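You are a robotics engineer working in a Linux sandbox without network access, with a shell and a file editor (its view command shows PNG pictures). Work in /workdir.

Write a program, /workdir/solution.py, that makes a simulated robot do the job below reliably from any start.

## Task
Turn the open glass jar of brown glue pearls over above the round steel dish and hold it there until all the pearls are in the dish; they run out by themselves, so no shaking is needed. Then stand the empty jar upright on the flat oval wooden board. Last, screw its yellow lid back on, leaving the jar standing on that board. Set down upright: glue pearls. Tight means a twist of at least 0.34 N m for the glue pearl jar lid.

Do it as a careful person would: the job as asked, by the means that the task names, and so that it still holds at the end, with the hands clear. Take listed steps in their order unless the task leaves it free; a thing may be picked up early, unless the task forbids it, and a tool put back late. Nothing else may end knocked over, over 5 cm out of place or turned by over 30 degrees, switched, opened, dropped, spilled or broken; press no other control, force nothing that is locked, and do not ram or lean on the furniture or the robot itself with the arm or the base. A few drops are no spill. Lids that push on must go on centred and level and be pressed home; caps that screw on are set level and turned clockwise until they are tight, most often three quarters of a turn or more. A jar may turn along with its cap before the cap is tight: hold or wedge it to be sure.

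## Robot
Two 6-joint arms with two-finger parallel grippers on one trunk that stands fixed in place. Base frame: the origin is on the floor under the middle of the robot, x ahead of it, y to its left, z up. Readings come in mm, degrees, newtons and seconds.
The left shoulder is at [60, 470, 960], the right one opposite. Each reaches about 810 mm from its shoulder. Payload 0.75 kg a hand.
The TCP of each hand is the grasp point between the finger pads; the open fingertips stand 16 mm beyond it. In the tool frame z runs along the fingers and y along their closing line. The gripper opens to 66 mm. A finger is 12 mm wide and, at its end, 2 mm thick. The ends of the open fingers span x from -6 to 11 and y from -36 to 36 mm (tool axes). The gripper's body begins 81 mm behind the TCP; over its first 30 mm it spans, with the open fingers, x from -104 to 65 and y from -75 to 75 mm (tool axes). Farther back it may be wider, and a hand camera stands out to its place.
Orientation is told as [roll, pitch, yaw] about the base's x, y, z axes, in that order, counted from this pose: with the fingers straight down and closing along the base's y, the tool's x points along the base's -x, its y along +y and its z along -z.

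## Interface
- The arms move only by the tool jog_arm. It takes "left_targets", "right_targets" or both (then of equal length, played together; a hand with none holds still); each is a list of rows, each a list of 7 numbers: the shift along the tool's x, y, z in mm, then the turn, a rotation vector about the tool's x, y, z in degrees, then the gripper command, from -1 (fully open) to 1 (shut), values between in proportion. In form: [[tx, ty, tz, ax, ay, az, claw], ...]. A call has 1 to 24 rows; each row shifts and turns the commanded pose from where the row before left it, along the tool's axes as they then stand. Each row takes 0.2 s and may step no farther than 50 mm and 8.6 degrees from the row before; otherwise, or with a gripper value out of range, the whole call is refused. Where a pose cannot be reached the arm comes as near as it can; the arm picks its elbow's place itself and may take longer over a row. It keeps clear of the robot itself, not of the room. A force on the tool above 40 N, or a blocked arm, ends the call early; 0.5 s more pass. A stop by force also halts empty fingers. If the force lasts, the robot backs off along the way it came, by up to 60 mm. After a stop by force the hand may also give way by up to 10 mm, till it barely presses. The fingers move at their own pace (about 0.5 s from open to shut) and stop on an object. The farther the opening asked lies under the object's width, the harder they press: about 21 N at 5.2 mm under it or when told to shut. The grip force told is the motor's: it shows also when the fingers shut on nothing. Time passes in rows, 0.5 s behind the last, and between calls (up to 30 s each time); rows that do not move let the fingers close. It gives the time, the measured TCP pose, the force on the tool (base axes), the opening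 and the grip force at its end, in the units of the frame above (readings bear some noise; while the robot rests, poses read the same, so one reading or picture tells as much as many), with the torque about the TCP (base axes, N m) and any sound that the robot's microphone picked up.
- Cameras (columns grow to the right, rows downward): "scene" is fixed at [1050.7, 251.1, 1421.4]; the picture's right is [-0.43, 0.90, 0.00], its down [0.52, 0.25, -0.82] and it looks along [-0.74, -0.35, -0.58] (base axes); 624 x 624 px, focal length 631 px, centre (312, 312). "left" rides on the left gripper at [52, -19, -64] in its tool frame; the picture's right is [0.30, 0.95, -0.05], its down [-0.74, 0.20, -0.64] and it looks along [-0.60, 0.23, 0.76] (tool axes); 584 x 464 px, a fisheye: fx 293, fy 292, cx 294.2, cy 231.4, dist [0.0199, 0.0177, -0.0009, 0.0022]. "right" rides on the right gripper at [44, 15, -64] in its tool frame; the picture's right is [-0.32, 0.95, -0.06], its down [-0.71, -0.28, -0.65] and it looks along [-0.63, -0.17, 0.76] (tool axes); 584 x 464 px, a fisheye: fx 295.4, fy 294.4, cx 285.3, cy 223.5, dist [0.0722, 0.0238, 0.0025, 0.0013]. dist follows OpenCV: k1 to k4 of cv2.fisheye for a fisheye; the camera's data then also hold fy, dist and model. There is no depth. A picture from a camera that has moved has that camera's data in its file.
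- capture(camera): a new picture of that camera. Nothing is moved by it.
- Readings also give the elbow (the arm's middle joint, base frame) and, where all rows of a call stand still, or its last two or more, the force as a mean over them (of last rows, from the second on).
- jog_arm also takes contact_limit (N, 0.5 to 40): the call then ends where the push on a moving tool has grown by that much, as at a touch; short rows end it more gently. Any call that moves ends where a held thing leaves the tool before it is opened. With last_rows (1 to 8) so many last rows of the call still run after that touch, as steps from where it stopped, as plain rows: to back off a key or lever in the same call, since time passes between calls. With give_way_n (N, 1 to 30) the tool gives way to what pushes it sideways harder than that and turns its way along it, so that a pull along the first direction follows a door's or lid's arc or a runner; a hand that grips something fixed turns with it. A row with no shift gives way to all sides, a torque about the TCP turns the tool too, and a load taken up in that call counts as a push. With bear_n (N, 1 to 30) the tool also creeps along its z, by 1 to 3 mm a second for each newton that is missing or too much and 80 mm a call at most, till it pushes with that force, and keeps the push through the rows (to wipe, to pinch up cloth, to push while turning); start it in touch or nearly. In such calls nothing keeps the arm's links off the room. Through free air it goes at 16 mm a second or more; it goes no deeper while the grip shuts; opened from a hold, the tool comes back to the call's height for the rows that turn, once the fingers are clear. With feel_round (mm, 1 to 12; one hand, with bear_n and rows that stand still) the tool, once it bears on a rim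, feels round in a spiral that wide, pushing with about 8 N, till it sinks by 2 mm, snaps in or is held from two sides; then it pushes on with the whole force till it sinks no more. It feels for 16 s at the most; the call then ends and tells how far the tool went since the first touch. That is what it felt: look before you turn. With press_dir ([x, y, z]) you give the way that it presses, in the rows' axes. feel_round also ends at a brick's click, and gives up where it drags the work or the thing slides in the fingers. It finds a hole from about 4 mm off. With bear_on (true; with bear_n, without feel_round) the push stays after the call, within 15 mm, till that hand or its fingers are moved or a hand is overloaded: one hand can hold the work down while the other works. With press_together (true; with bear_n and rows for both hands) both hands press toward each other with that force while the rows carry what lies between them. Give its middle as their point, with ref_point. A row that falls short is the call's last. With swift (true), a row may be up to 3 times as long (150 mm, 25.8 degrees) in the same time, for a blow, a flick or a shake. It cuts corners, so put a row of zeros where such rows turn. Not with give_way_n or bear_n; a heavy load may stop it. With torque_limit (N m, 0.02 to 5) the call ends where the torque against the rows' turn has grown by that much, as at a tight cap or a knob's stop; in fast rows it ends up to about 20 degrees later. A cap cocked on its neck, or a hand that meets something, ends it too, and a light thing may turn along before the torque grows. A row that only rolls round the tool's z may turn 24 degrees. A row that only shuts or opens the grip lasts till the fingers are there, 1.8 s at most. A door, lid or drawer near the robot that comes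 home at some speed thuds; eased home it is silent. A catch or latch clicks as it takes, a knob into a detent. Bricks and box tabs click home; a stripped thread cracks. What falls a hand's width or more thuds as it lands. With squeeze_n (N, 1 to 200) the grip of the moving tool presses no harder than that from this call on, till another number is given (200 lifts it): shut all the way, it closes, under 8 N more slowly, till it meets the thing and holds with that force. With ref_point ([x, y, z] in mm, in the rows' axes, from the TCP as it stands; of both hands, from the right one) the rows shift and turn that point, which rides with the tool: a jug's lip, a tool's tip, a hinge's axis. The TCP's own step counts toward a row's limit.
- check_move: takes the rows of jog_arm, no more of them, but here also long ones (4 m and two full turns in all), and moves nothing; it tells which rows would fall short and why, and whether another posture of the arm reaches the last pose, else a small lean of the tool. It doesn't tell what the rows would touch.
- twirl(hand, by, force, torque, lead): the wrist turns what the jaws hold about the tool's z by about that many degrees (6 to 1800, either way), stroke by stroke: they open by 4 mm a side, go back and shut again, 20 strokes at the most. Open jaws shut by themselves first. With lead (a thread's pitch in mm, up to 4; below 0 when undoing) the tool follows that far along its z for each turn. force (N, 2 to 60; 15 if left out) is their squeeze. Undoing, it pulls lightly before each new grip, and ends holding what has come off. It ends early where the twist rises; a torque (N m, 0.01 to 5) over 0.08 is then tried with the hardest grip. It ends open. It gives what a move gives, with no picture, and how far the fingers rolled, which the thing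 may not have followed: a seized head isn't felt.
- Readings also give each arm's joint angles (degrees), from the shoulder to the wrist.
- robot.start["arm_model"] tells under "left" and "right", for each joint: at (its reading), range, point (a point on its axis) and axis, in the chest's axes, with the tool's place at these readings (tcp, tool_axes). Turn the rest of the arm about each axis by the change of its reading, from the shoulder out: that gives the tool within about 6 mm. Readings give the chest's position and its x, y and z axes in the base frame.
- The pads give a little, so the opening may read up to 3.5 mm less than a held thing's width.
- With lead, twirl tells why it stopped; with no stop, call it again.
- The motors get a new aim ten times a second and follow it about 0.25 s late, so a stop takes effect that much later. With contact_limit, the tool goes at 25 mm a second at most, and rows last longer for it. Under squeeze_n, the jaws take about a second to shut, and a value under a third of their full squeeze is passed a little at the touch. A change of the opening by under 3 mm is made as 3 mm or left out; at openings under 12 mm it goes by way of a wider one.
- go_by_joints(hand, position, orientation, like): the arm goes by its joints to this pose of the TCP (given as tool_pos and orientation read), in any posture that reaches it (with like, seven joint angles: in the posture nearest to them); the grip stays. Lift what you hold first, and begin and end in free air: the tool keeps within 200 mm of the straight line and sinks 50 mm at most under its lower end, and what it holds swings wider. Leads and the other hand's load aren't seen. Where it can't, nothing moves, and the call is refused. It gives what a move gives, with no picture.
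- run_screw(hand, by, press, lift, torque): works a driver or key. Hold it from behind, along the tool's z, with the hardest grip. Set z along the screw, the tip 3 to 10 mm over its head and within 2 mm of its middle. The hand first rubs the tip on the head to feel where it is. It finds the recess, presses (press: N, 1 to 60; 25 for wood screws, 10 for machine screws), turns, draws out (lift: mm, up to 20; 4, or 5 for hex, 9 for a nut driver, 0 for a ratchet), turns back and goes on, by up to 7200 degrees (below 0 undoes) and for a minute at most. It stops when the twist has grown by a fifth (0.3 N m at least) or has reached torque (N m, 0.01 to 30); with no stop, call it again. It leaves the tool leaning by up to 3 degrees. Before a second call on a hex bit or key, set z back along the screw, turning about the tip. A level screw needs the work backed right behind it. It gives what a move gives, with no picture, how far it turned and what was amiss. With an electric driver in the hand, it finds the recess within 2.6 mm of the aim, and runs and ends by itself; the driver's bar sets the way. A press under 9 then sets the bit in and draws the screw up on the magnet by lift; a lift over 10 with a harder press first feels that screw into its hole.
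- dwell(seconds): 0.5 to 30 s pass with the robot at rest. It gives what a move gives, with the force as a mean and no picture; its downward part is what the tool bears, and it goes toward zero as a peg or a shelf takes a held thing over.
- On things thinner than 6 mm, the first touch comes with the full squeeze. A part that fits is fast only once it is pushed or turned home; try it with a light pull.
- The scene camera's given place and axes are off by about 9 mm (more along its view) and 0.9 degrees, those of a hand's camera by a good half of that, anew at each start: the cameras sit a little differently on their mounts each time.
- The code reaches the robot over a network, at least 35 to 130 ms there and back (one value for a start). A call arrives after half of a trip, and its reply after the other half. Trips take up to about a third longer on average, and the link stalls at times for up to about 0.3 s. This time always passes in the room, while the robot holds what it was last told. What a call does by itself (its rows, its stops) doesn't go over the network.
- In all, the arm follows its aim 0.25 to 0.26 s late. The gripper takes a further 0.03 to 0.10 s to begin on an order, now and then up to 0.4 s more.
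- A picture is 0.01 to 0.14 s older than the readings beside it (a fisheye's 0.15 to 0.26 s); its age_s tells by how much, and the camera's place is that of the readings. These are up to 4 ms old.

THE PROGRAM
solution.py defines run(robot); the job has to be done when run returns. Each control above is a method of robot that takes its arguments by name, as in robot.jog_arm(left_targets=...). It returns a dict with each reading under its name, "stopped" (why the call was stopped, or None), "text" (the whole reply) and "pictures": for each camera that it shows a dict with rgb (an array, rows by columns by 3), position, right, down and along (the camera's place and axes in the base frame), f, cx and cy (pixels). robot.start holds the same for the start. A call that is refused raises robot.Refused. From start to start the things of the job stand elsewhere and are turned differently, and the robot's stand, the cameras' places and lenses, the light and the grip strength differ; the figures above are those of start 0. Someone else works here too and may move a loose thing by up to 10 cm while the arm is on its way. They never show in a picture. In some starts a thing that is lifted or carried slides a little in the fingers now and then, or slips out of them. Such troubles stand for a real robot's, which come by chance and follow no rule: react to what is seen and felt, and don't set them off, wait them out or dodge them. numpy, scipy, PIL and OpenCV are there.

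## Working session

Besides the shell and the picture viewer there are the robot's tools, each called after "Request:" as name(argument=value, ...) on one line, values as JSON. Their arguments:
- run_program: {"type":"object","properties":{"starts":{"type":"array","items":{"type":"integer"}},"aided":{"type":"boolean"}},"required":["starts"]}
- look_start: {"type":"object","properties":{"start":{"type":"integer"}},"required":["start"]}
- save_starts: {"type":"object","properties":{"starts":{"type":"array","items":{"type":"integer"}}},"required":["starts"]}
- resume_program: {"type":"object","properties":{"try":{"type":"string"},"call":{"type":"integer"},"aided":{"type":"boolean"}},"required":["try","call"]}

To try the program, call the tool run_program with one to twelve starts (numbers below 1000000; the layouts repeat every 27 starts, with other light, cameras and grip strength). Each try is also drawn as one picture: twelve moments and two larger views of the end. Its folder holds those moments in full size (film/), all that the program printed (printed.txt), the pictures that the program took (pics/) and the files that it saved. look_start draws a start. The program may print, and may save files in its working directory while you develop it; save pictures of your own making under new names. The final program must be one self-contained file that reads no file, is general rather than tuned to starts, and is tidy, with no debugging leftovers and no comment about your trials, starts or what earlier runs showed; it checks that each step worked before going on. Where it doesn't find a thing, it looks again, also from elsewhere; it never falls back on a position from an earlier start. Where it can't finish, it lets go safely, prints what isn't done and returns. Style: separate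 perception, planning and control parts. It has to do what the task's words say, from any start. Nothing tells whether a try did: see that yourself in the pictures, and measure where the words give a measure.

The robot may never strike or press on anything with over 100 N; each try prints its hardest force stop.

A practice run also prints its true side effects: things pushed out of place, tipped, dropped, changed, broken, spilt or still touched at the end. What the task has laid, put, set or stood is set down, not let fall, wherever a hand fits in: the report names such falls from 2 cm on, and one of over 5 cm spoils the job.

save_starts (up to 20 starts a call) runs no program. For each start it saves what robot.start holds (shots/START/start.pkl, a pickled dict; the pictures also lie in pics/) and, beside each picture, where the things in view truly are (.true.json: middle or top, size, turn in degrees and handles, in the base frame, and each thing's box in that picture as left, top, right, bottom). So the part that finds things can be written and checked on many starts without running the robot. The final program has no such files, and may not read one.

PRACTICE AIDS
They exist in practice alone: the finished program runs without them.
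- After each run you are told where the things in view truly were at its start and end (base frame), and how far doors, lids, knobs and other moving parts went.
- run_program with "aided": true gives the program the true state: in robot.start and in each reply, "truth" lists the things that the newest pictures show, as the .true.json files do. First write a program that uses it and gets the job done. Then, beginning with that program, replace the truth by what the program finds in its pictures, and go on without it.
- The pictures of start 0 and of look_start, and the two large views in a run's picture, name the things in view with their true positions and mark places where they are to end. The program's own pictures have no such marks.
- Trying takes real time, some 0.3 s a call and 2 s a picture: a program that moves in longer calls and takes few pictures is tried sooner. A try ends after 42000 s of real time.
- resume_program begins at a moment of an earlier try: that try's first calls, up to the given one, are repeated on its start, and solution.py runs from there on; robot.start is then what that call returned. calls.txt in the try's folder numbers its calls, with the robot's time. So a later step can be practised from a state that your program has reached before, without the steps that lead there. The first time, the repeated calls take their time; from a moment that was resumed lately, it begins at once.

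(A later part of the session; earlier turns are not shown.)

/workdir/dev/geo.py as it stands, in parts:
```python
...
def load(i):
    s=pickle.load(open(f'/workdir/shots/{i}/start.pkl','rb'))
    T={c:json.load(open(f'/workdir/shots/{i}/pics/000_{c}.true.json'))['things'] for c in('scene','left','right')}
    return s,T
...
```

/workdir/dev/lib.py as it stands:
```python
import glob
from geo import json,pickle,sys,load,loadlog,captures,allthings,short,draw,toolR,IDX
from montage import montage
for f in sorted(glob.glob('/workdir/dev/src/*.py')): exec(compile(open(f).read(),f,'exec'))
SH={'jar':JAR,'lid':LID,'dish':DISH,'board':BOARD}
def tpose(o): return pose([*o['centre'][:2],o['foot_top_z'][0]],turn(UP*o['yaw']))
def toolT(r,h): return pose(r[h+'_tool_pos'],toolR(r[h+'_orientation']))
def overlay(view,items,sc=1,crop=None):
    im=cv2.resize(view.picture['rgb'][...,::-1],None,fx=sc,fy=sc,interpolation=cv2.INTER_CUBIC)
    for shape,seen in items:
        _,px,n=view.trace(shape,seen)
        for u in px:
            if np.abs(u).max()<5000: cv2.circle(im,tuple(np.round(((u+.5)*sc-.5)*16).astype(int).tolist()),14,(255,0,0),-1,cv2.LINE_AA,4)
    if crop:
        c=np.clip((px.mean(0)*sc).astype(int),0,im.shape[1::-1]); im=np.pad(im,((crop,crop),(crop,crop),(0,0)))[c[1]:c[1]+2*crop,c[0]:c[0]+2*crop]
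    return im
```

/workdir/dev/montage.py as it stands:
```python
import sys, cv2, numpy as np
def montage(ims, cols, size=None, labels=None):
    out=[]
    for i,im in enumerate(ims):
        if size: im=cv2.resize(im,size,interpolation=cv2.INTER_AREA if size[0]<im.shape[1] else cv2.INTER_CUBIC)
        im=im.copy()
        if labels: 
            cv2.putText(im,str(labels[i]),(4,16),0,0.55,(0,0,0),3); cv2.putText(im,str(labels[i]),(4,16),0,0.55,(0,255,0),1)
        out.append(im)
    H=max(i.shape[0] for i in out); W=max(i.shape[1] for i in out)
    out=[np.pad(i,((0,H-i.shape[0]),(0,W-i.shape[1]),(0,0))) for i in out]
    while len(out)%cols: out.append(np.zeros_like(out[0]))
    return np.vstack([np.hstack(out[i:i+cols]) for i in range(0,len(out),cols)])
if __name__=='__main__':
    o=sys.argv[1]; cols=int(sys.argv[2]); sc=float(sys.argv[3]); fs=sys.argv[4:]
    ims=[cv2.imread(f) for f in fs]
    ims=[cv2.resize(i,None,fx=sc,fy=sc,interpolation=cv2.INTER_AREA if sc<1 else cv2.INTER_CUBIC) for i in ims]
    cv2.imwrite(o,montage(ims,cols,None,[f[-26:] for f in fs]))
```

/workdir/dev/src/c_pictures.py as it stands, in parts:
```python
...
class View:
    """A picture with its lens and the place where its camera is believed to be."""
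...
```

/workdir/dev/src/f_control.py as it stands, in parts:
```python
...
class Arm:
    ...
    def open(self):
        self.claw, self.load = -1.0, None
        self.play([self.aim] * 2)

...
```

```bash
cd /workdir && cut -c1-150 runs/019_start1/printed.txt | head -150
```

```text
[0] ===== find_things
[7]   l#0 jar ok v1.00 s1.00 q1.00 top [ 333.6 -167.4  788.7] n [ 0.5 -1.7] -> [ 335.2 -174.5  797.6] err [-0.8 -5.5 -0.4]
[7]   s#2 jar ok v1.00 s0.93 q0.93 top [ 337.3 -154.2  792.3] n [-1.1  2.7] -> [ 338.3 -162.5  796.7] err [ 2.3  6.5 -1.3]
[7]   r#1 jar ok v1.00 s0.92 q0.92 top [ 349.2 -175.8  798.6] n [-3.4  3.5] -> [ 338.4 -163.7  798.9] err [2.4 5.3 0.9]
[7]   r#4 jar ok v0.92 s0.88 q0.83 top [ 334.8 -180.   795.5] n [-1.2  4.8] -> [ 333.1 -162.7  798.7] err [-2.9  6.3  0.7]
[7]   l#3 jar ok v1.00 s0.89 q0.59 top [ 326.7 -163.5  786.4] n [ 0.3 -3.1] -> [ 333.4 -165.3  800.6] err [-2.6  3.7  2.6]
[7]   s#2 lid ok v1.00 s1.00 q1.00 top [418.4 248.3 813.9] n [-0.5  1. ] -> [415.  259.8 801.3] err [-3.   2.8  3.3]
[7]   l#3 lid ok v1.00 s0.79 q0.71 top [414.2 258.2 805.7] n [ 2.9 -1.2] -> [416.4 257.5 802. ] err [-1.6  0.5  4. ]
[7]   l#0 lid ok v0.56 s0.88 q0.66 top [409.8 249.6 816. ] n [3.9 1.5] -> [415.6 257.8 802.1] err [-2.4  0.8  4.1]
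[7]   s#2 board ok v1.00 s0.99 q0.99 top [450.3  75.4 804.1] n [0.  1.4] -> [449.8  76.7 802.5] err [-3.2  1.7  4.5]
[7]   l#0 board ok v1.00 s0.93 q0.93 top [448.9  76.8 805.3] n [2.5 2. ] -> [450.   76.5 802.4] err [-3.   1.5  4.4]
[7]   l#3 board ok v0.47 s1.00 q1.00 top [454.8  72.5 794.3] n [-2.5 -3.3] -> [450.6  75.8 802.6] err [-2.4  0.8  4.6]
[7]   s#2 dish ok v1.00 s1.00 q1.00 top [ 452.1 -223.7  788.7] n [ 2.1 -0.1] -> [ 456.2 -229.5  801.1] err [-1.8  2.5  3.1]
[7]   l#0 dish ok v0.65 s1.00 q1.00 top [ 457.9 -231.9  797.6] n [0.5 2.1] -> [ 456.4 -229.   801. ] err [-1.6  3.   3. ]
[7]   r#1 dish ok v1.00 s0.72 q0.72 top [ 458.7 -227.5  797.9] n [1.6 4.2] -> [ 458.4 -228.6  801.2] err [0.4 3.4 3.2]
[7]   r#4 dish ok v1.00 s0.67 q0.67 top [ 454.4 -225.4  806. ] n [2.3 0.8] -> [ 458.5 -228.6  801. ] err [0.5 3.4 3. ]
[7] ===== take_jar
[10]   r#5 jar ok v1.00 s0.82 q0.82 top [ 339.8 -156.   790.4] n [-0.6  1.4] -> [ 339.1 -165.3  795.2] err [ 3.1  3.7 -2.8]
[13] settle r t25 0.61 [ 333.3 -211.2  898.4] F [ -2   2 -10] w [66.1, 66.1] jar[336, -169, 847]y7t0 lid[418, 257, 805]y-52t0
[14]   r#6 jar ok v1.00 s0.90 q0.90 top [ 339.1 -170.8  799.5] n [-0.3  0.3] -> [ 338.5 -166.4  799.3] err [2.5 2.6 1.3]
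[18] settle r t29 1.04 [ 337.4 -172.2  893.3] F [ 7  3 -8] w [66.1, 66.1] jar[336, -169, 847]y7t0 lid[418, 257, 805]y-52t0
[19]   r#7 jar ok v1.00 s0.93 q0.93 top [ 338.9 -166.4  799.4] n [-0.8  0.3] -> [ 338.5 -166.5  799.3] err [2.5 2.5 1.3]
[24] settle r t34 1.09 [ 337.7 -173.7  892. ] F [-1 -1  4] w [66.1, 66.1] jar[336, -169, 847]y7t0 lid[418, 257, 805]y-52t0
[25]   r#8 jar ok v1.00 s0.97 q0.97 top [ 337.9 -166.5  798.6] n [-0.6  0.5] -> [ 338.2 -166.6  799.4] err [2.2 2.4 1.4]
[26] shut r t35  [ 337.5 -173.5  891.9] F [ 2 -1  4] w [66.1, 53.2] jar[335, -169, 847]y7t0 lid[418, 257, 805]y-52t0
[27]   r#9 load jar ok w53.2 [ 4.1 -0.4  6.2] pitch 22.5 roll -0.8 tilt 0.9 jar[335, -169, 847]y7t0
[29]   r#10 load jar ok w53.2 [ 4.3 -0.1  6.3] pitch 21.9 roll -0.3 tilt 1.9 jar[330, -170, 889]y8t1
[29] ===== pour
[30]   s#11 dish ok v1.00 s1.00 q1.00 top [ 457.  -223.6  786.4] n [ 1.8 -0.5] -> [ 460.3 -228.3  799.1] err [2.3 3.7 1.1]
[32]   r#12 load jar ok w53.2 [ 1.8 -0.3  7.3] pitch 22.5 roll -0.5 tilt 0.9 jar[456, -231, 903]y-10t2
[33]   r#13 dish NOT SEEN
[34]   s#14 dish NOT SEEN
[35] settle r t42 1.76 [ 459.6 -236.6  947.6] F [-14  -1   1] w [66.1, 53.2] jar[459, -232, 901]y-5t1 lid[418, 257, 805]y-52t0
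[37] settle r t47 1.7 [ 475.  -234.3  912.3] F [ 0  0 -8] w [66.1, 53.2] jar[516, -227, 890]y39t64 lid[418, 257, 805]y-52t0
[51]   r#21 load jar ok w52.8 [ 1.2 -0.2 10. ] pitch 27.6 roll 0.7 tilt 5.0 jar[458, -226, 894]y-4t6
[51] ===== stand_jar
[52]   s#22 board ok v1.00 s0.99 q0.99 top [455.8  73.5 804.7] n [0.  1.5] -> [454.8  76.9 799.4] err [1.8 1.9 1.4]
[53]   l#23 board ok v0.47 s1.00 q1.00 top [457.3  74.9 795.4] n [-1.5 -2.4] -> [455.   76.6 799.4] err [2.  1.6 1.4]
[55]   r#24 load jar ok w52.8 [-3.7  0.  11.7] pitch 28.6 roll 0.8 tilt 0.8 jar[455, 71, 903]y8t0
[56]   r#25 board NOT SEEN
[57]   s#26 board ok v0.39 s1.00 q0.98 top [456.3  70.  811.8] n [-0.5 -1.5] -> [455.   77.  799.6] err [2.  2.  1.6]
[58] settle r t84 1.78 [454.1  69.5 937.9] F [-14 -17   2] w [66.1, 52.8] jar[453, 75, 884]y9t1 lid[418, 257, 805]y-52t0
[59]   r#27 load jar ok w52.8 [-3.7  0.  11.7] pitch 28.7 roll 0.8 tilt 0.1 jar[453, 75, 883]y9t1
[59]   r#27 board NOT SEEN
pearls False
[66] relax r t90  [456.8  72.4 923.6] F [-12 -14   0] w [66.1, 52.8] jar[456, 78, 869]y9t1 lid[418, 257, 805]y-52t0
[67] open r t92  [456.8  72.4 923.7] F [-10 -10   0] w [66.1, 65.7] jar[457, 78, 869]y9t0 lid[418, 257, 805]y-52t0
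[69]   r#28 jar ok v1.00 s0.83 q0.83 top [458.9  86.  817. ] n [-0.1  2.7] -> [459.7  85.4 822.4] err [2.7 7.4 2.4]
[70] ===== take_lid
[72]   l#29 lid ok v1.00 s0.92 q0.86 top [420.9 259.8 802.7] n [1.4 1.7] -> [419.9 259.  800.4] err [1.9 2.  2.4]
[78] settle l t104 0.98 [421.6 257.3 846.7] F [11 -6 -4] w [66.1, 65.7] jar[457, 78, 869]y9t0 lid[418, 257, 805]y-52t0
[79]   l#30 lid ok v1.00 s1.00 q1.00 top [420.1 258.5 801.7] n [0.1 0.2] -> [420.1 258.8 800.3] err [2.1 1.8 2.3]
[81] settle l t107 0.59 [422.1 258.  822.5] F [ 0 -2  5] w [66.1, 65.7] jar[457, 78, 869]y9t0 lid[418, 257, 805]y-52t0
[82]   l#31 lid ok v0.83 s1.00 q1.00 top [420.1 259.1 801.1] n [ 0.1 -0.5] -> [420.3 258.8 800.4] err [2.3 1.8 2.4]
[89] settle l t112 1.1 [420.8 258.1 822.6] F [-7  4  3] w [66.1, 65.7] jar[457, 78, 869]y9t0 lid[418, 257, 805]y-52t0
[90]   l#32 lid ok v0.85 s1.00 q1.00 top [420.1 258.7 801.2] n [ 0.  -0.1] -> [420.4 258.7 800.4] err [2.4 1.7 2.4]
[91] shut l t114  [421.8 257.5 823.2] F [-6  4  2] w [59.7, 65.7] jar[457, 78, 869]y9t0 lid[419, 256, 807]y-52t0
[92]   l#33 load lid ok w59.7 [2.3 0.  6.4] pitch 79.9 roll 0.0 tilt 0.1 lid[419, 256, 807]y-52t0
[94]   l#34 load lid ok w59.7 [ 2.3 -0.   6.6] pitch 80.1 roll -0.0 tilt 0.2 lid[418, 257, 848]y-52t0
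[94] ===== hold_jar
[97]   r#35 jar NOT SEEN
[102] settle r t131 0.73 [450.6  33.1 917.1] F [10  8 -7] w [59.7, 65.7] jar[457, 78, 869]y9t0 lid[418, 257, 848]y-53t0
[103]   r#36 jar ok v0.64 s0.98 q0.86 top [461.1  81.1 824.8] n [-0.4 -1. ] -> [460.3  84.7 822.3] err [3.3 6.7 2.3]
[107] settle r t135 0.87 [459.2  77.2 913.5] F [11 12 -4] w [59.7, 65.7] jar[457, 78, 869]y9t0 lid[418, 257, 848]y-53t0
[108]   r#37 jar ok v0.57 s0.98 q0.93 top [458.5  80.8 821.5] n [-0.3 -0.5] -> [458.6  82.1 822.4] err [1.6 4.1 2.4]
[115] settle r t141 2.85 [457.2  73.8 917.2] F [-13 -13   6] w [59.7, 65.7] jar[457, 78, 869]y9t0 lid[418, 257, 848]y-53t0
[116]   r#38 jar ok v0.60 s1.00 q0.91 top [458.6  82.2 822.7] n [-0.2 -0.4] -> [458.5  81.8 822.4] err [1.5 3.8 2.4]
[118] shut r t145  [459.3  75.  906.8] F [-13 -12   8] w [59.7, 60.8] jar[459, 77, 869]y8t0 lid[418, 257, 848]y-53t0
[119]   r#39 jar ok v0.52 s1.00 q0.86 top [460.8  81.4 822.1] n [-0.5 -0.4] -> [459.3  81.6 822.2] err [0.3 4.6 2.2]
[120] ===== set_lid
[123]   l#41 load lid ok w59.7 [2.2 0.1 6.4] pitch 80.3 roll -0.0 tilt 0.6 lid[495, 78, 986]y-26t0
[124]   l#42 jar ok v0.70 s0.98 q0.92 top [459.7  80.8 824.9] n [4.9 2.5] -> [459.5  81.5 822.1] err [0.5 4.5 2.1]
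[126] settle l t156 1.41 [482.   80.3 960. ] F [ 22 -22   4] w [59.7, 60.8] jar[459, 77, 869]y8t0 lid[479, 78, 945]y-27t0
[127]   l#43 jar ok v0.53 s1.00 q1.00 top [461.2  80.2 821.9] n [0.8 2.8] -> [459.8  81.3 822. ] err [0.8 4.3 2. ]
[128] settle l t158 0.88 [461.6  81.5 949.3] F [ 18 -20   2] w [59.7, 60.8] jar[459, 77, 869]y8t0 lid[459, 78, 935]y-27t1
[129]   l#44 load lid ok w59.7 [2.2 0.  6.6] pitch 81.0 roll 0.1 tilt 1.4 lid[459, 78, 935]y-27t1
[131] settle l t160 0.99 [460.8  81.7 945.1] F [-17  17  -4] w [59.7, 60.8] jar[459, 77, 869]y8t0 lid[458, 79, 931]y-27t1
[132] seat l t178  [466.9  77.9 931. ] F [-20  20  13] w [59.7, 58.9] jar[463, 75, 869]y6t1 lid[464, 75, 917]y-27t1
[133]   l#45 jar REJ v0.72 s0.77 q0.77 top [478.8  78.  820.5] n [11.5  2.7] -> [459.8  81.3 822. ] err [-3.2  6.3  2. ]
[133]   l#45 jar NOT SEEN
[133] ===== screw
[134] twist l t180 0.5 [467.6  78.4 930.7] F [ 5 -6 19] w [59.7, 59.7] jar[464, 75, 869]y7t1 lid[464, 75, 917]y-34t1
[135] twist l t181 0.24 [467.9  76.2 930.5] F [ 3 -2 18] w [59.7, 58.9] jar[465, 74, 869]y5t1 lid[465, 73, 917]y-47t1
[136] twist l t182 0.52 [467.7  75.8 930.5] F [ 9 -6 16] w [59.7, 59.3] jar[465, 74, 869]y4t1 lid[465, 73, 917]y-56t1
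[137] twist l t183 0.37 [466.5  76.4 930.2] F [15 -8 16] w [59.7, 59.3] jar[464, 74, 869]y4t1 lid[464, 74, 917]y-67t1
[138] open l t184  [463.5  75.4 925.4] F [5 0 7] w [65.7, 59.3] jar[464, 74, 869]y5t0 lid[464, 74, 917]y-67t0
[139]   l#46 jar ok v0.51 s0.81 q0.76 top [467.6  74.7 823.2] n [ 0.9 -8. ] -> [468.4  74.6 822.5] err [4.4 0.6 2.5]
[141]   l#47 jar ok v0.51 s0.84 q0.84 top [470.1  75.5 820.6] n [ 2.3 -0.5] -> [469.4  74.4 822.7] err [6.4 0.4 2.7]
[143] settle l t189 1.26 [470.2  74.7 931.9] F [ 7 -8 -4] w [66.1, 59.3] jar[463, 74, 869]y5t0 lid[463, 74, 917]y-67t0
[144] shut l t191  [470.1  74.4 931.9] F [ 1 -2  0] w [60.0, 59.3] jar[463, 74, 869]y5t0 lid[463, 74, 917]y-67t0
[145] twist l t192 0.39 [470.5  73.9 932.1] F [ 5 -6 -1] w [60.0, 59.3] jar[463, 74, 869]y4t1 lid[464, 74, 917]y-75t1
[146] twist l t193 0.45 [470.9  72.9 931.7] F [ 15 -18   2] w [60.0, 59.7] jar[464, 74, 869]y5t0 lid[464, 74, 917]y-87t0
[147] twist l t194 0.23 [470.6  72.2 931.7] F [ 14 -15   0] w [60.0, 59.3] jar[464, 74, 869]y5t0 lid[464, 74, 916]y-98t0
[148] twist l t195 0.16 [469.5  72.  931.5] F [ 19 -20   1] w [60.0, 59.3] jar[463, 74, 869]y4t0 lid[463, 74, 916]y-107t0
[149] open l t196  [470.6  73.3 931.6] F [ 14 -14  -1] w [66.1, 59.3] jar[463, 74, 869]y4t0 lid[463, 74, 916]y-108t0
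[150]   l#48 jar ok v0.49 s0.89 q0.89 top [469.5  73.  822.1] n [ 3.2 -2.6] -> [470.1  73.5 822.9] err [ 7.1 -0.5  2.9]
[152]   l#49 jar ok v0.72 s0.87 q0.87 top [472.5  77.8 818. ] n [-3.5  4.4] -> [469.4  75.3 822.5] err [6.4 1.3 2.5]
[158] settle l t204 0.84 [471.6  75.6 931.9] F [ 21 -22   0] w [66.1, 59.3] jar[463, 74, 869]y5t0 lid[463, 74, 916]y-108t0
[159] shut l t206  [470.   74.  932.2] F [ 13 -14   0] w [59.3, 59.3] jar[462, 75, 869]y5t1 lid[462, 76, 916]y-107t1
[160] twist l t207 0.27 [469.6  73.3 932.2] F [ 18 -19   0] w [59.3, 59.7] jar[461, 75, 869]y5t1 lid[462, 76, 916]y-116t1
[161] twist l t208 0.41 [468.9  72.6 932.6] F [ 12 -14   1] w [59.3, 59.7] jar[461, 75, 870]y4t1 lid[461, 76, 916]y-127t1
[162] twist l t209 0.15 [468.5  72.9 932.4] F [ 18 -20   2] w [59.3, 59.7] jar[461, 77, 870]y2t1 lid[461, 78, 916]y-139t1
[163] twist l t210 0.33 [467.3  72.7 932.5] F [-19  14  -1] w [59.3, 59.7] jar[460, 77, 870]y3t1 lid[461, 78, 916]y-147t1
[164] open l t211  [469.   74.5 932.5] F [-14  10  -4] w [66.1, 59.7] jar[460, 77, 869]y3t1 lid[460, 78, 916]y-147t1
[165]   l#50 jar ok v0.51 s0.81 q0.81 top [465.4  76.2 823.9] n [3.7 1.1] -> [468.8  75.4 822.6] err [ 8.8 -1.6  2.6]
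[167]   l#51 jar ok v0.75 s0.89 q0.89 top [466.5  76.9 823.6] n [0.4 1.7] -> [467.8  76.2 822.5] err [ 7.8 -0.8  2.5]
[173] settle l t220 1.34 [469.9  75.6 933.6] F [-4  6 -6] w [66.1, 59.7] jar[460, 77, 869]y3t1 lid[460, 78, 916]y-147t1
[174] shut l t221  [470.7  75.4 934. ] F [-4  7  1] w [60.4, 59.7] jar[460, 77, 869]y3t1 lid[461, 77, 916]y-147t1
[175] twist l t222 0.25 [471.   75.1 934. ] F [ 16 -16   5] w [60.4, 60.0] jar[461, 77, 869]y3t1 lid[461, 77, 916]y-156t1
[176] twist l t223 0.19 [471.1  74.5 934.1] F [ 11 -10   3] w [60.4, 60.0] jar[461, 77, 869]y3t1 lid[461, 77, 916]y-168t1
[177] twist l t224 0.08 [471.1  74.2 934.1] F [ 17 -17   5] w [60.4, 60.0] jar[461, 76, 869]y3t1 lid[462, 77, 916]y-177t1
[178] twist l t225 0.3 [470.7  74.5 934.1] F [10 -6  1] w [60.4, 60.0] jar[461, 77, 870]y3t1 lid[462, 78, 916]y173t1
[179] open l t227  [468.3  73.  934.1] F [ 2 -2 -1] w [66.1, 60.0] jar[461, 77, 870]y3t1 lid[461, 78, 916]y173t1
[180]   l#52 jar ok v0.64 s0.83 q0.83 top [467.9  76.9 822.3] n [-0.2  1.1] -> [467.6  76.7 822.5] err [ 6.6 -0.3  2.5]
[182]   l#53 jar ok v0.68 s0.73 q0.73 top [470.4  75.2 821.9] n [ 3.8 -0.3] -> [469.1  75.8 822.6] err [ 8.1 -1.2  2.6]
[184] settle l t232 0.25 [470.7  75.7 932.4] F [-15  15  -4] w [66.1, 60.0] jar[461, 77, 869]y3t1 lid[461, 78, 916]y173t1
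[185] shut l t233  [471.2  76.  932.3] F [-18  18  -1] w [59.7, 60.0] jar[461, 77, 869]y3t1 lid[462, 77, 916]y173t1
[186] twist l t234 0.4 [471.6  75.6 932.4] F [ 12 -12   2] w [59.7, 60.0] jar[462, 76, 870]y3t1 lid[462, 77, 916]y165t1
[187] twist l t235 0.21 [471.8  74.3 932.1] F [ 14 -17   7] w [59.7, 60.4] jar[462, 76, 869]y3t1 lid[462, 77, 916]y152t1
[188] twist l t236 0.39 [471.9  74.5 932.3] F [ 16 -15   6] w [59.7, 60.4] jar[462, 76, 870]y3t1 lid[463, 77, 916]y144t1
[189] twist l t237 0.05 [470.8  74.2 932.1] F [ 11 -10   1] w [59.7, 60.4] jar[462, 76, 870]y3t1 lid[462, 77, 915]y131t1
[190] open l t238  [469.1  74.6 928.8] F [ 9 -8  0] w [66.1, 60.4] jar[462, 76, 870]y3t1 lid[462, 77, 915]y131t1
[191]   l#54 jar ok v0.60 s0.77 q0.77 top [469.6  77.2 821.5] n [2.1 1.6] -> [469.3  76.2 822.6] err [7.3 0.2 3.6]
[193]   l#55 jar ok v0.71 s0.90 q0.90 top [468.9  76.1 822.2] n [0.3 1.7] -> [469.   76.5 822.5] err [7.  0.5 2.5]
[195] settle l t244 1.39 [470.5  76.3 931.1] F [10 -9 -2] w [66.1, 60.4] jar[462, 76, 869]y3t1 lid[462, 77, 915]y131t1
[196] shut l t245  [470.5  76.3 931.1] F [ 20 -19   1] w [60.0, 60.4] jar[462, 77, 869]y3t1 lid[462, 77, 915]y131t1
[197] twist l t246 0.31 [470.9  76.3 931.1] F [ 16 -17   3] w [60.0, 60.4] jar[462, 77, 870]y3t1 lid[463, 77, 915]y122t1
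[198] twist l t247 0.24 [470.1  74.2 930.9] F [ 15 -16   2] w [60.0, 60.8] jar[461, 75, 870]y1t1 lid[462, 76, 915]y111t1
[199] twist l t248 0.04 [469.9  74.1 930.7] F [  9 -10   0] w [60.0, 60.8] jar[461, 75, 870]y1t1 lid[462, 76, 915]y100t1
[200] twist l t249 0.27 [470.1  74.9 930.8] F [ 11 -11   0] w [60.0, 60.8] jar[461, 75, 870]y1t2 lid[462, 76, 915]y92t2
[201] open l t250  [469.7  75.4 930.6] F [ 10 -10   1] w [66.1, 60.8] jar[461, 75, 870]y1t2 lid[462, 76, 915]y92t2
[202]   l#56 jar ok v0.64 s0.78 q0.78 top [471.   73.5 820.9] n [ 2.9 -3.2] -> [469.8  75.4 822.7] err [8.8 0.4 3.7]
[204]   l#57 jar ok v0.67 s0.94 q0.94 top [468.8  76.6 822.7] n [1.6 2.7] -> [469.4  76.  822.6] err [8.4 1.  3.6]
[207] settle l t256 0.64 [470.5  76.  932.5] F [ 8 -8 -2] w [66.1, 60.8] jar[461, 75, 870]y1t2 lid[462, 76, 915]y92t2
[208] shut l t257  [470.6  75.8 932.7] F [ 8 -8 -1] w [59.7, 60.8] jar[461, 75, 870]y1t2 lid[462, 76, 915]y92t2
[209] twist l t258 0.15 [471.1  74.4 932.3] F [ 19 -20   2] w [59.7, 60.4] jar[461, 74, 870]y3t1 lid[462, 75, 915]y85t1
[210] twist l t259 0.38 [470.5  74.8 932. ] F [ 19 -21   2] w [59.7, 60.4] jar[461, 75, 870]y2t2 lid[461, 76, 915]y75t2
[211] twist l t260 0.63 [469.5  74.7 931.7] F [ 17 -18   0] w [59.7, 60.4] jar[459, 75, 870]y-2t2 lid[460, 76, 915]y65t2
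[212] open l t262  [469.5  74.7 931.7] F [ 13 -13  -1] w [66.1, 60.4] jar[459, 75, 870]y-2t2 lid[460, 76, 915]y65t2
[213]   l#58 jar ok v0.62 s0.87 q0.87 top [470.   76.1 823.9] n [7.8 3.5] -> [470.8  75.7 822.8] err [11.8  0.7  3.8]
[215]   l#59 jar ok v0.78 s0.82 q0.82 top [469.8  75.7 821.8] n [0.8 1.6] -> [470.4  75.9 822.7] err [11.4  0.9  3.7]
[216] settle l t266 1.23 [472.7  75.8 933.7] F [-6  9  0] w [66.1, 60.4] jar[459, 75, 870]y-2t1 lid[460, 76, 915]y65t1
[217] shut l t267  [472.6  75.6 933.4] F [ 6 -4  8] w [60.0, 60.4] jar[459, 75, 870]y-2t1 lid[460, 76, 915]y65t1
[218] twist l t268 0.6 [472.1  74.4 932.6] F [ 15 -17   6] w [60.0, 60.4] jar[459, 75, 869]y-5t1 lid[459, 75, 915]y58t1
[219] twist l t269 0.85 [472.   75.6 932.5] F [ 12 -13   6] w [60.0, 60.4] jar[458, 76, 870]y-8t1 lid[459, 77, 915]y47t1
[220] open l t270  [471.7  75.2 932.4] F [ 5 -5  0] w [66.1, 60.4] jar[458, 76, 870]y-8t1 lid[459, 77, 915]y47t1
[222] relax r t274  [461.5  75.4 910.5] F [-12 -12   2] w [66.1, 60.0] jar[458, 77, 870]y-7t1 lid[458, 77, 915]y48t1
[223] open r t275  [462.5  75.2 910.3] F [-10 -11   2] w [66.1, 66.1] jar[459, 76, 869]y-7t0 lid[459, 76, 914]y48t0
[228]   s#60 jar ok v1.00 s1.00 q0.89 top [459.4  84.6 811.9] n [-0.5  1.9] -> [466.1  73.9 823.4] err [ 7.1 -2.1  3.4]
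True
```

View /workdir/runs/019_start1/film.png

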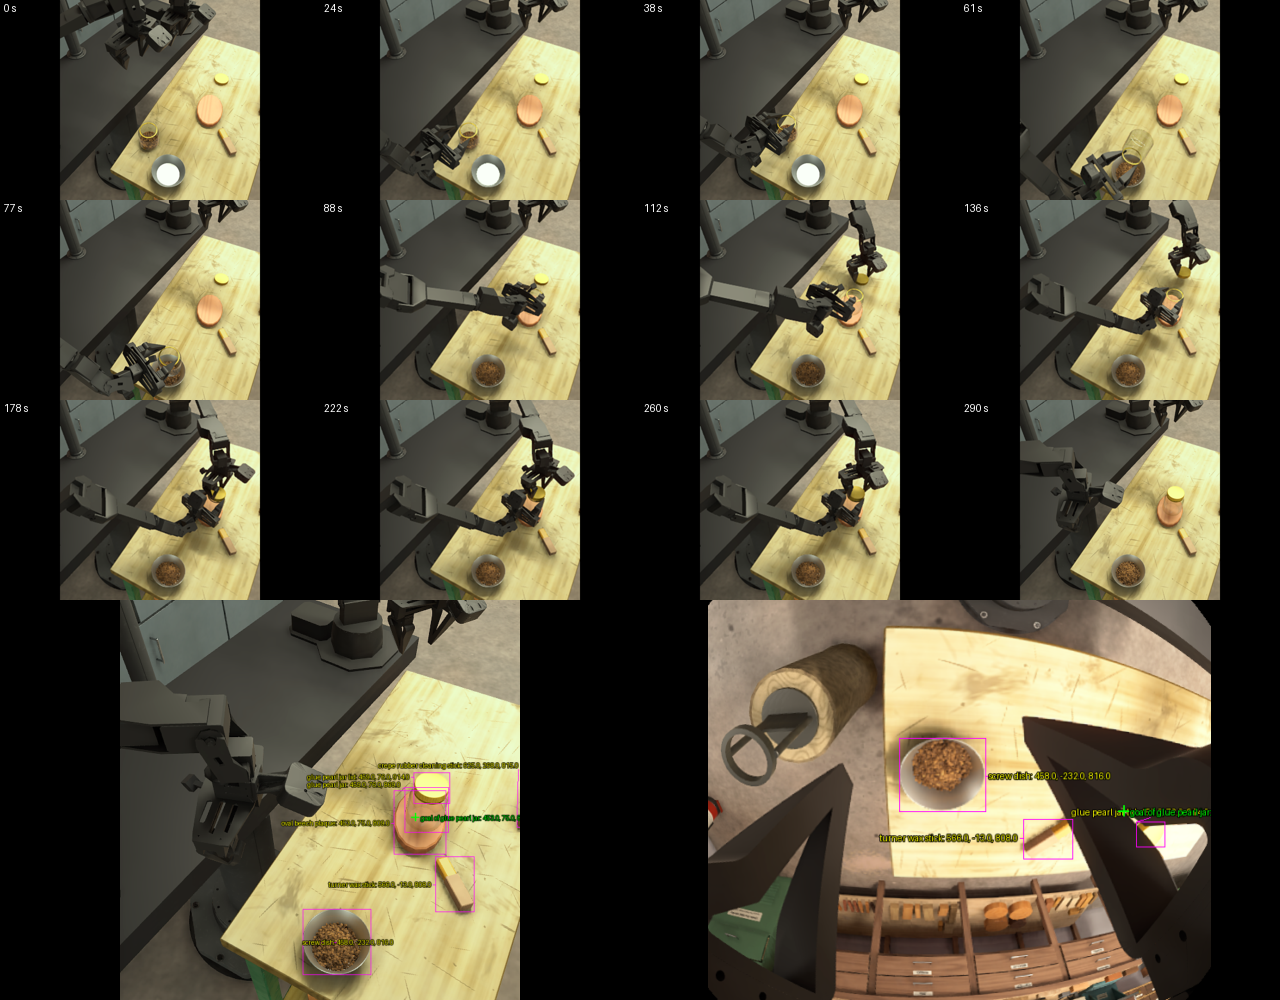

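```bash
cd /workdir/dev && cat >> lib.py <<'E'
def loadviews(run):
    d=glob.glob(f'/workdir/runs/{run}*')[0] if '_' not in run else f'/workdir/runs/{run.replace("_","_start")}'
    V,ev=pickle.load(open(d+'/views.pkl','rb')); files=sorted(f for f in glob.glob(d+'/pics/*.png') if '/000_' not in f); out=[]
    assert len(files)==len(V),(len(files),len(V))
    class Lazy:
        def __len__(s): return len(V)
        def __getitem__(s,i):
            cam,call,p,place,op=V[i]; v=View(dict(p,rgb=cv2.imread(files[i])[...,::-1]),place); v.open=np.unpackbits(op).reshape(v.open.shape); v.cam=cam; v.call=call; v.ev=[e for e in ev if e[0]==i]; return v
    return Lazy(),ev
E
cat > vw.py <<'E'
from lib import *
# cols scale run:idx,idx
ims=[];lab=[]; sc=float(sys.argv[2])
for a in sys.argv[3:]:
    run,ix=a.split(':'); V,_=loadviews(run)
    for t in ix.split(','):
      for j in (range(int(t.split('-')[0]),int(t.split('-')[1])+1) if '-' in t else [int(t)]):
        v=V[j]; im=overlay(v,[(globals()[e[2]],e[3]) for e in v.ev],1); cs,_=cv2.findContours(v.open,cv2.RETR_LIST,cv2.CHAIN_APPROX_SIMPLE); cv2.drawContours(im,cs,-1,(0,160,0),1)
        if v.cam=='scene': im=cv2.resize(im,(584,584))[60:524]
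        ims.append(cv2.resize(im,None,fx=sc,fy=sc,interpolation=cv2.INTER_AREA)); lab.append(f'{run} {v.cam[0]}#{j}')
cv2.imwrite('../tmp/m.jpg',montage(ims,int(sys.argv[1]),None,lab))
E
python3 vw.py 4 0.75 019:9,13,16,17,19,21,25,27,35,37,39,43
```

```text
(no output)
```

View /workdir/tmp/m.jpg

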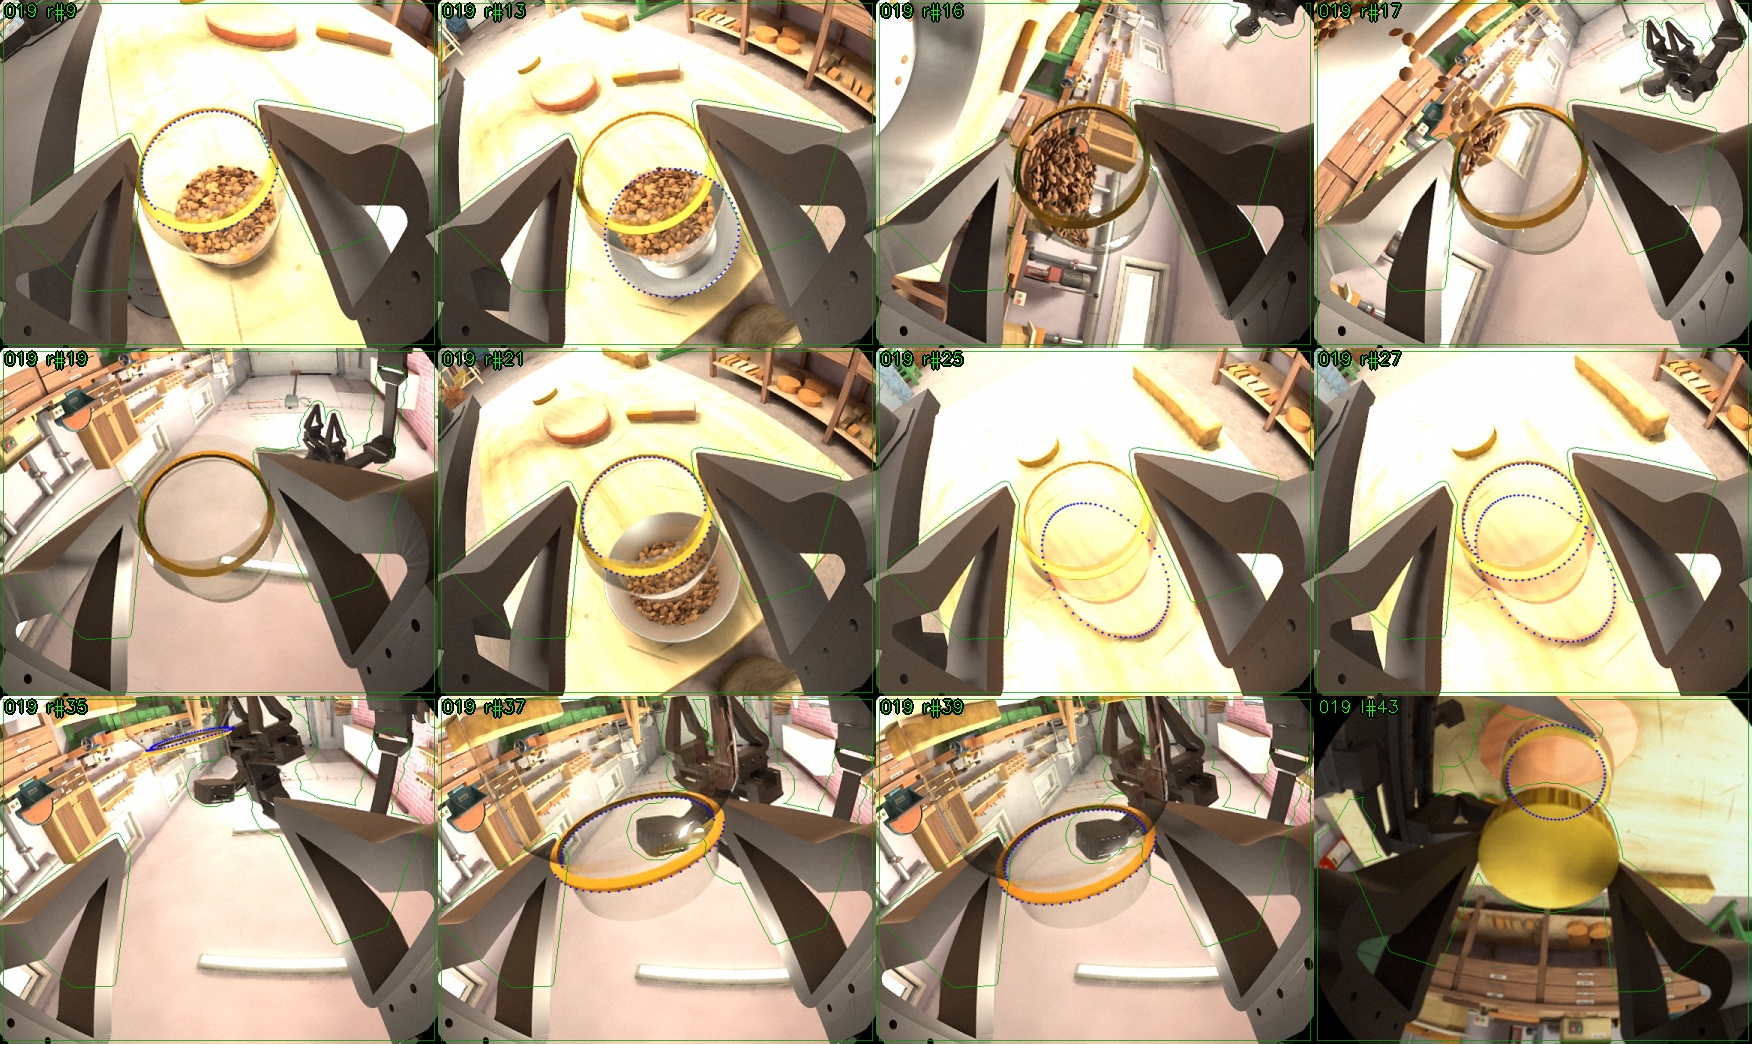

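```bash
cd /workdir/dev && python3 vw.py 3 1 019:30,32,45,47,54,59
```

```text
(no output)
```

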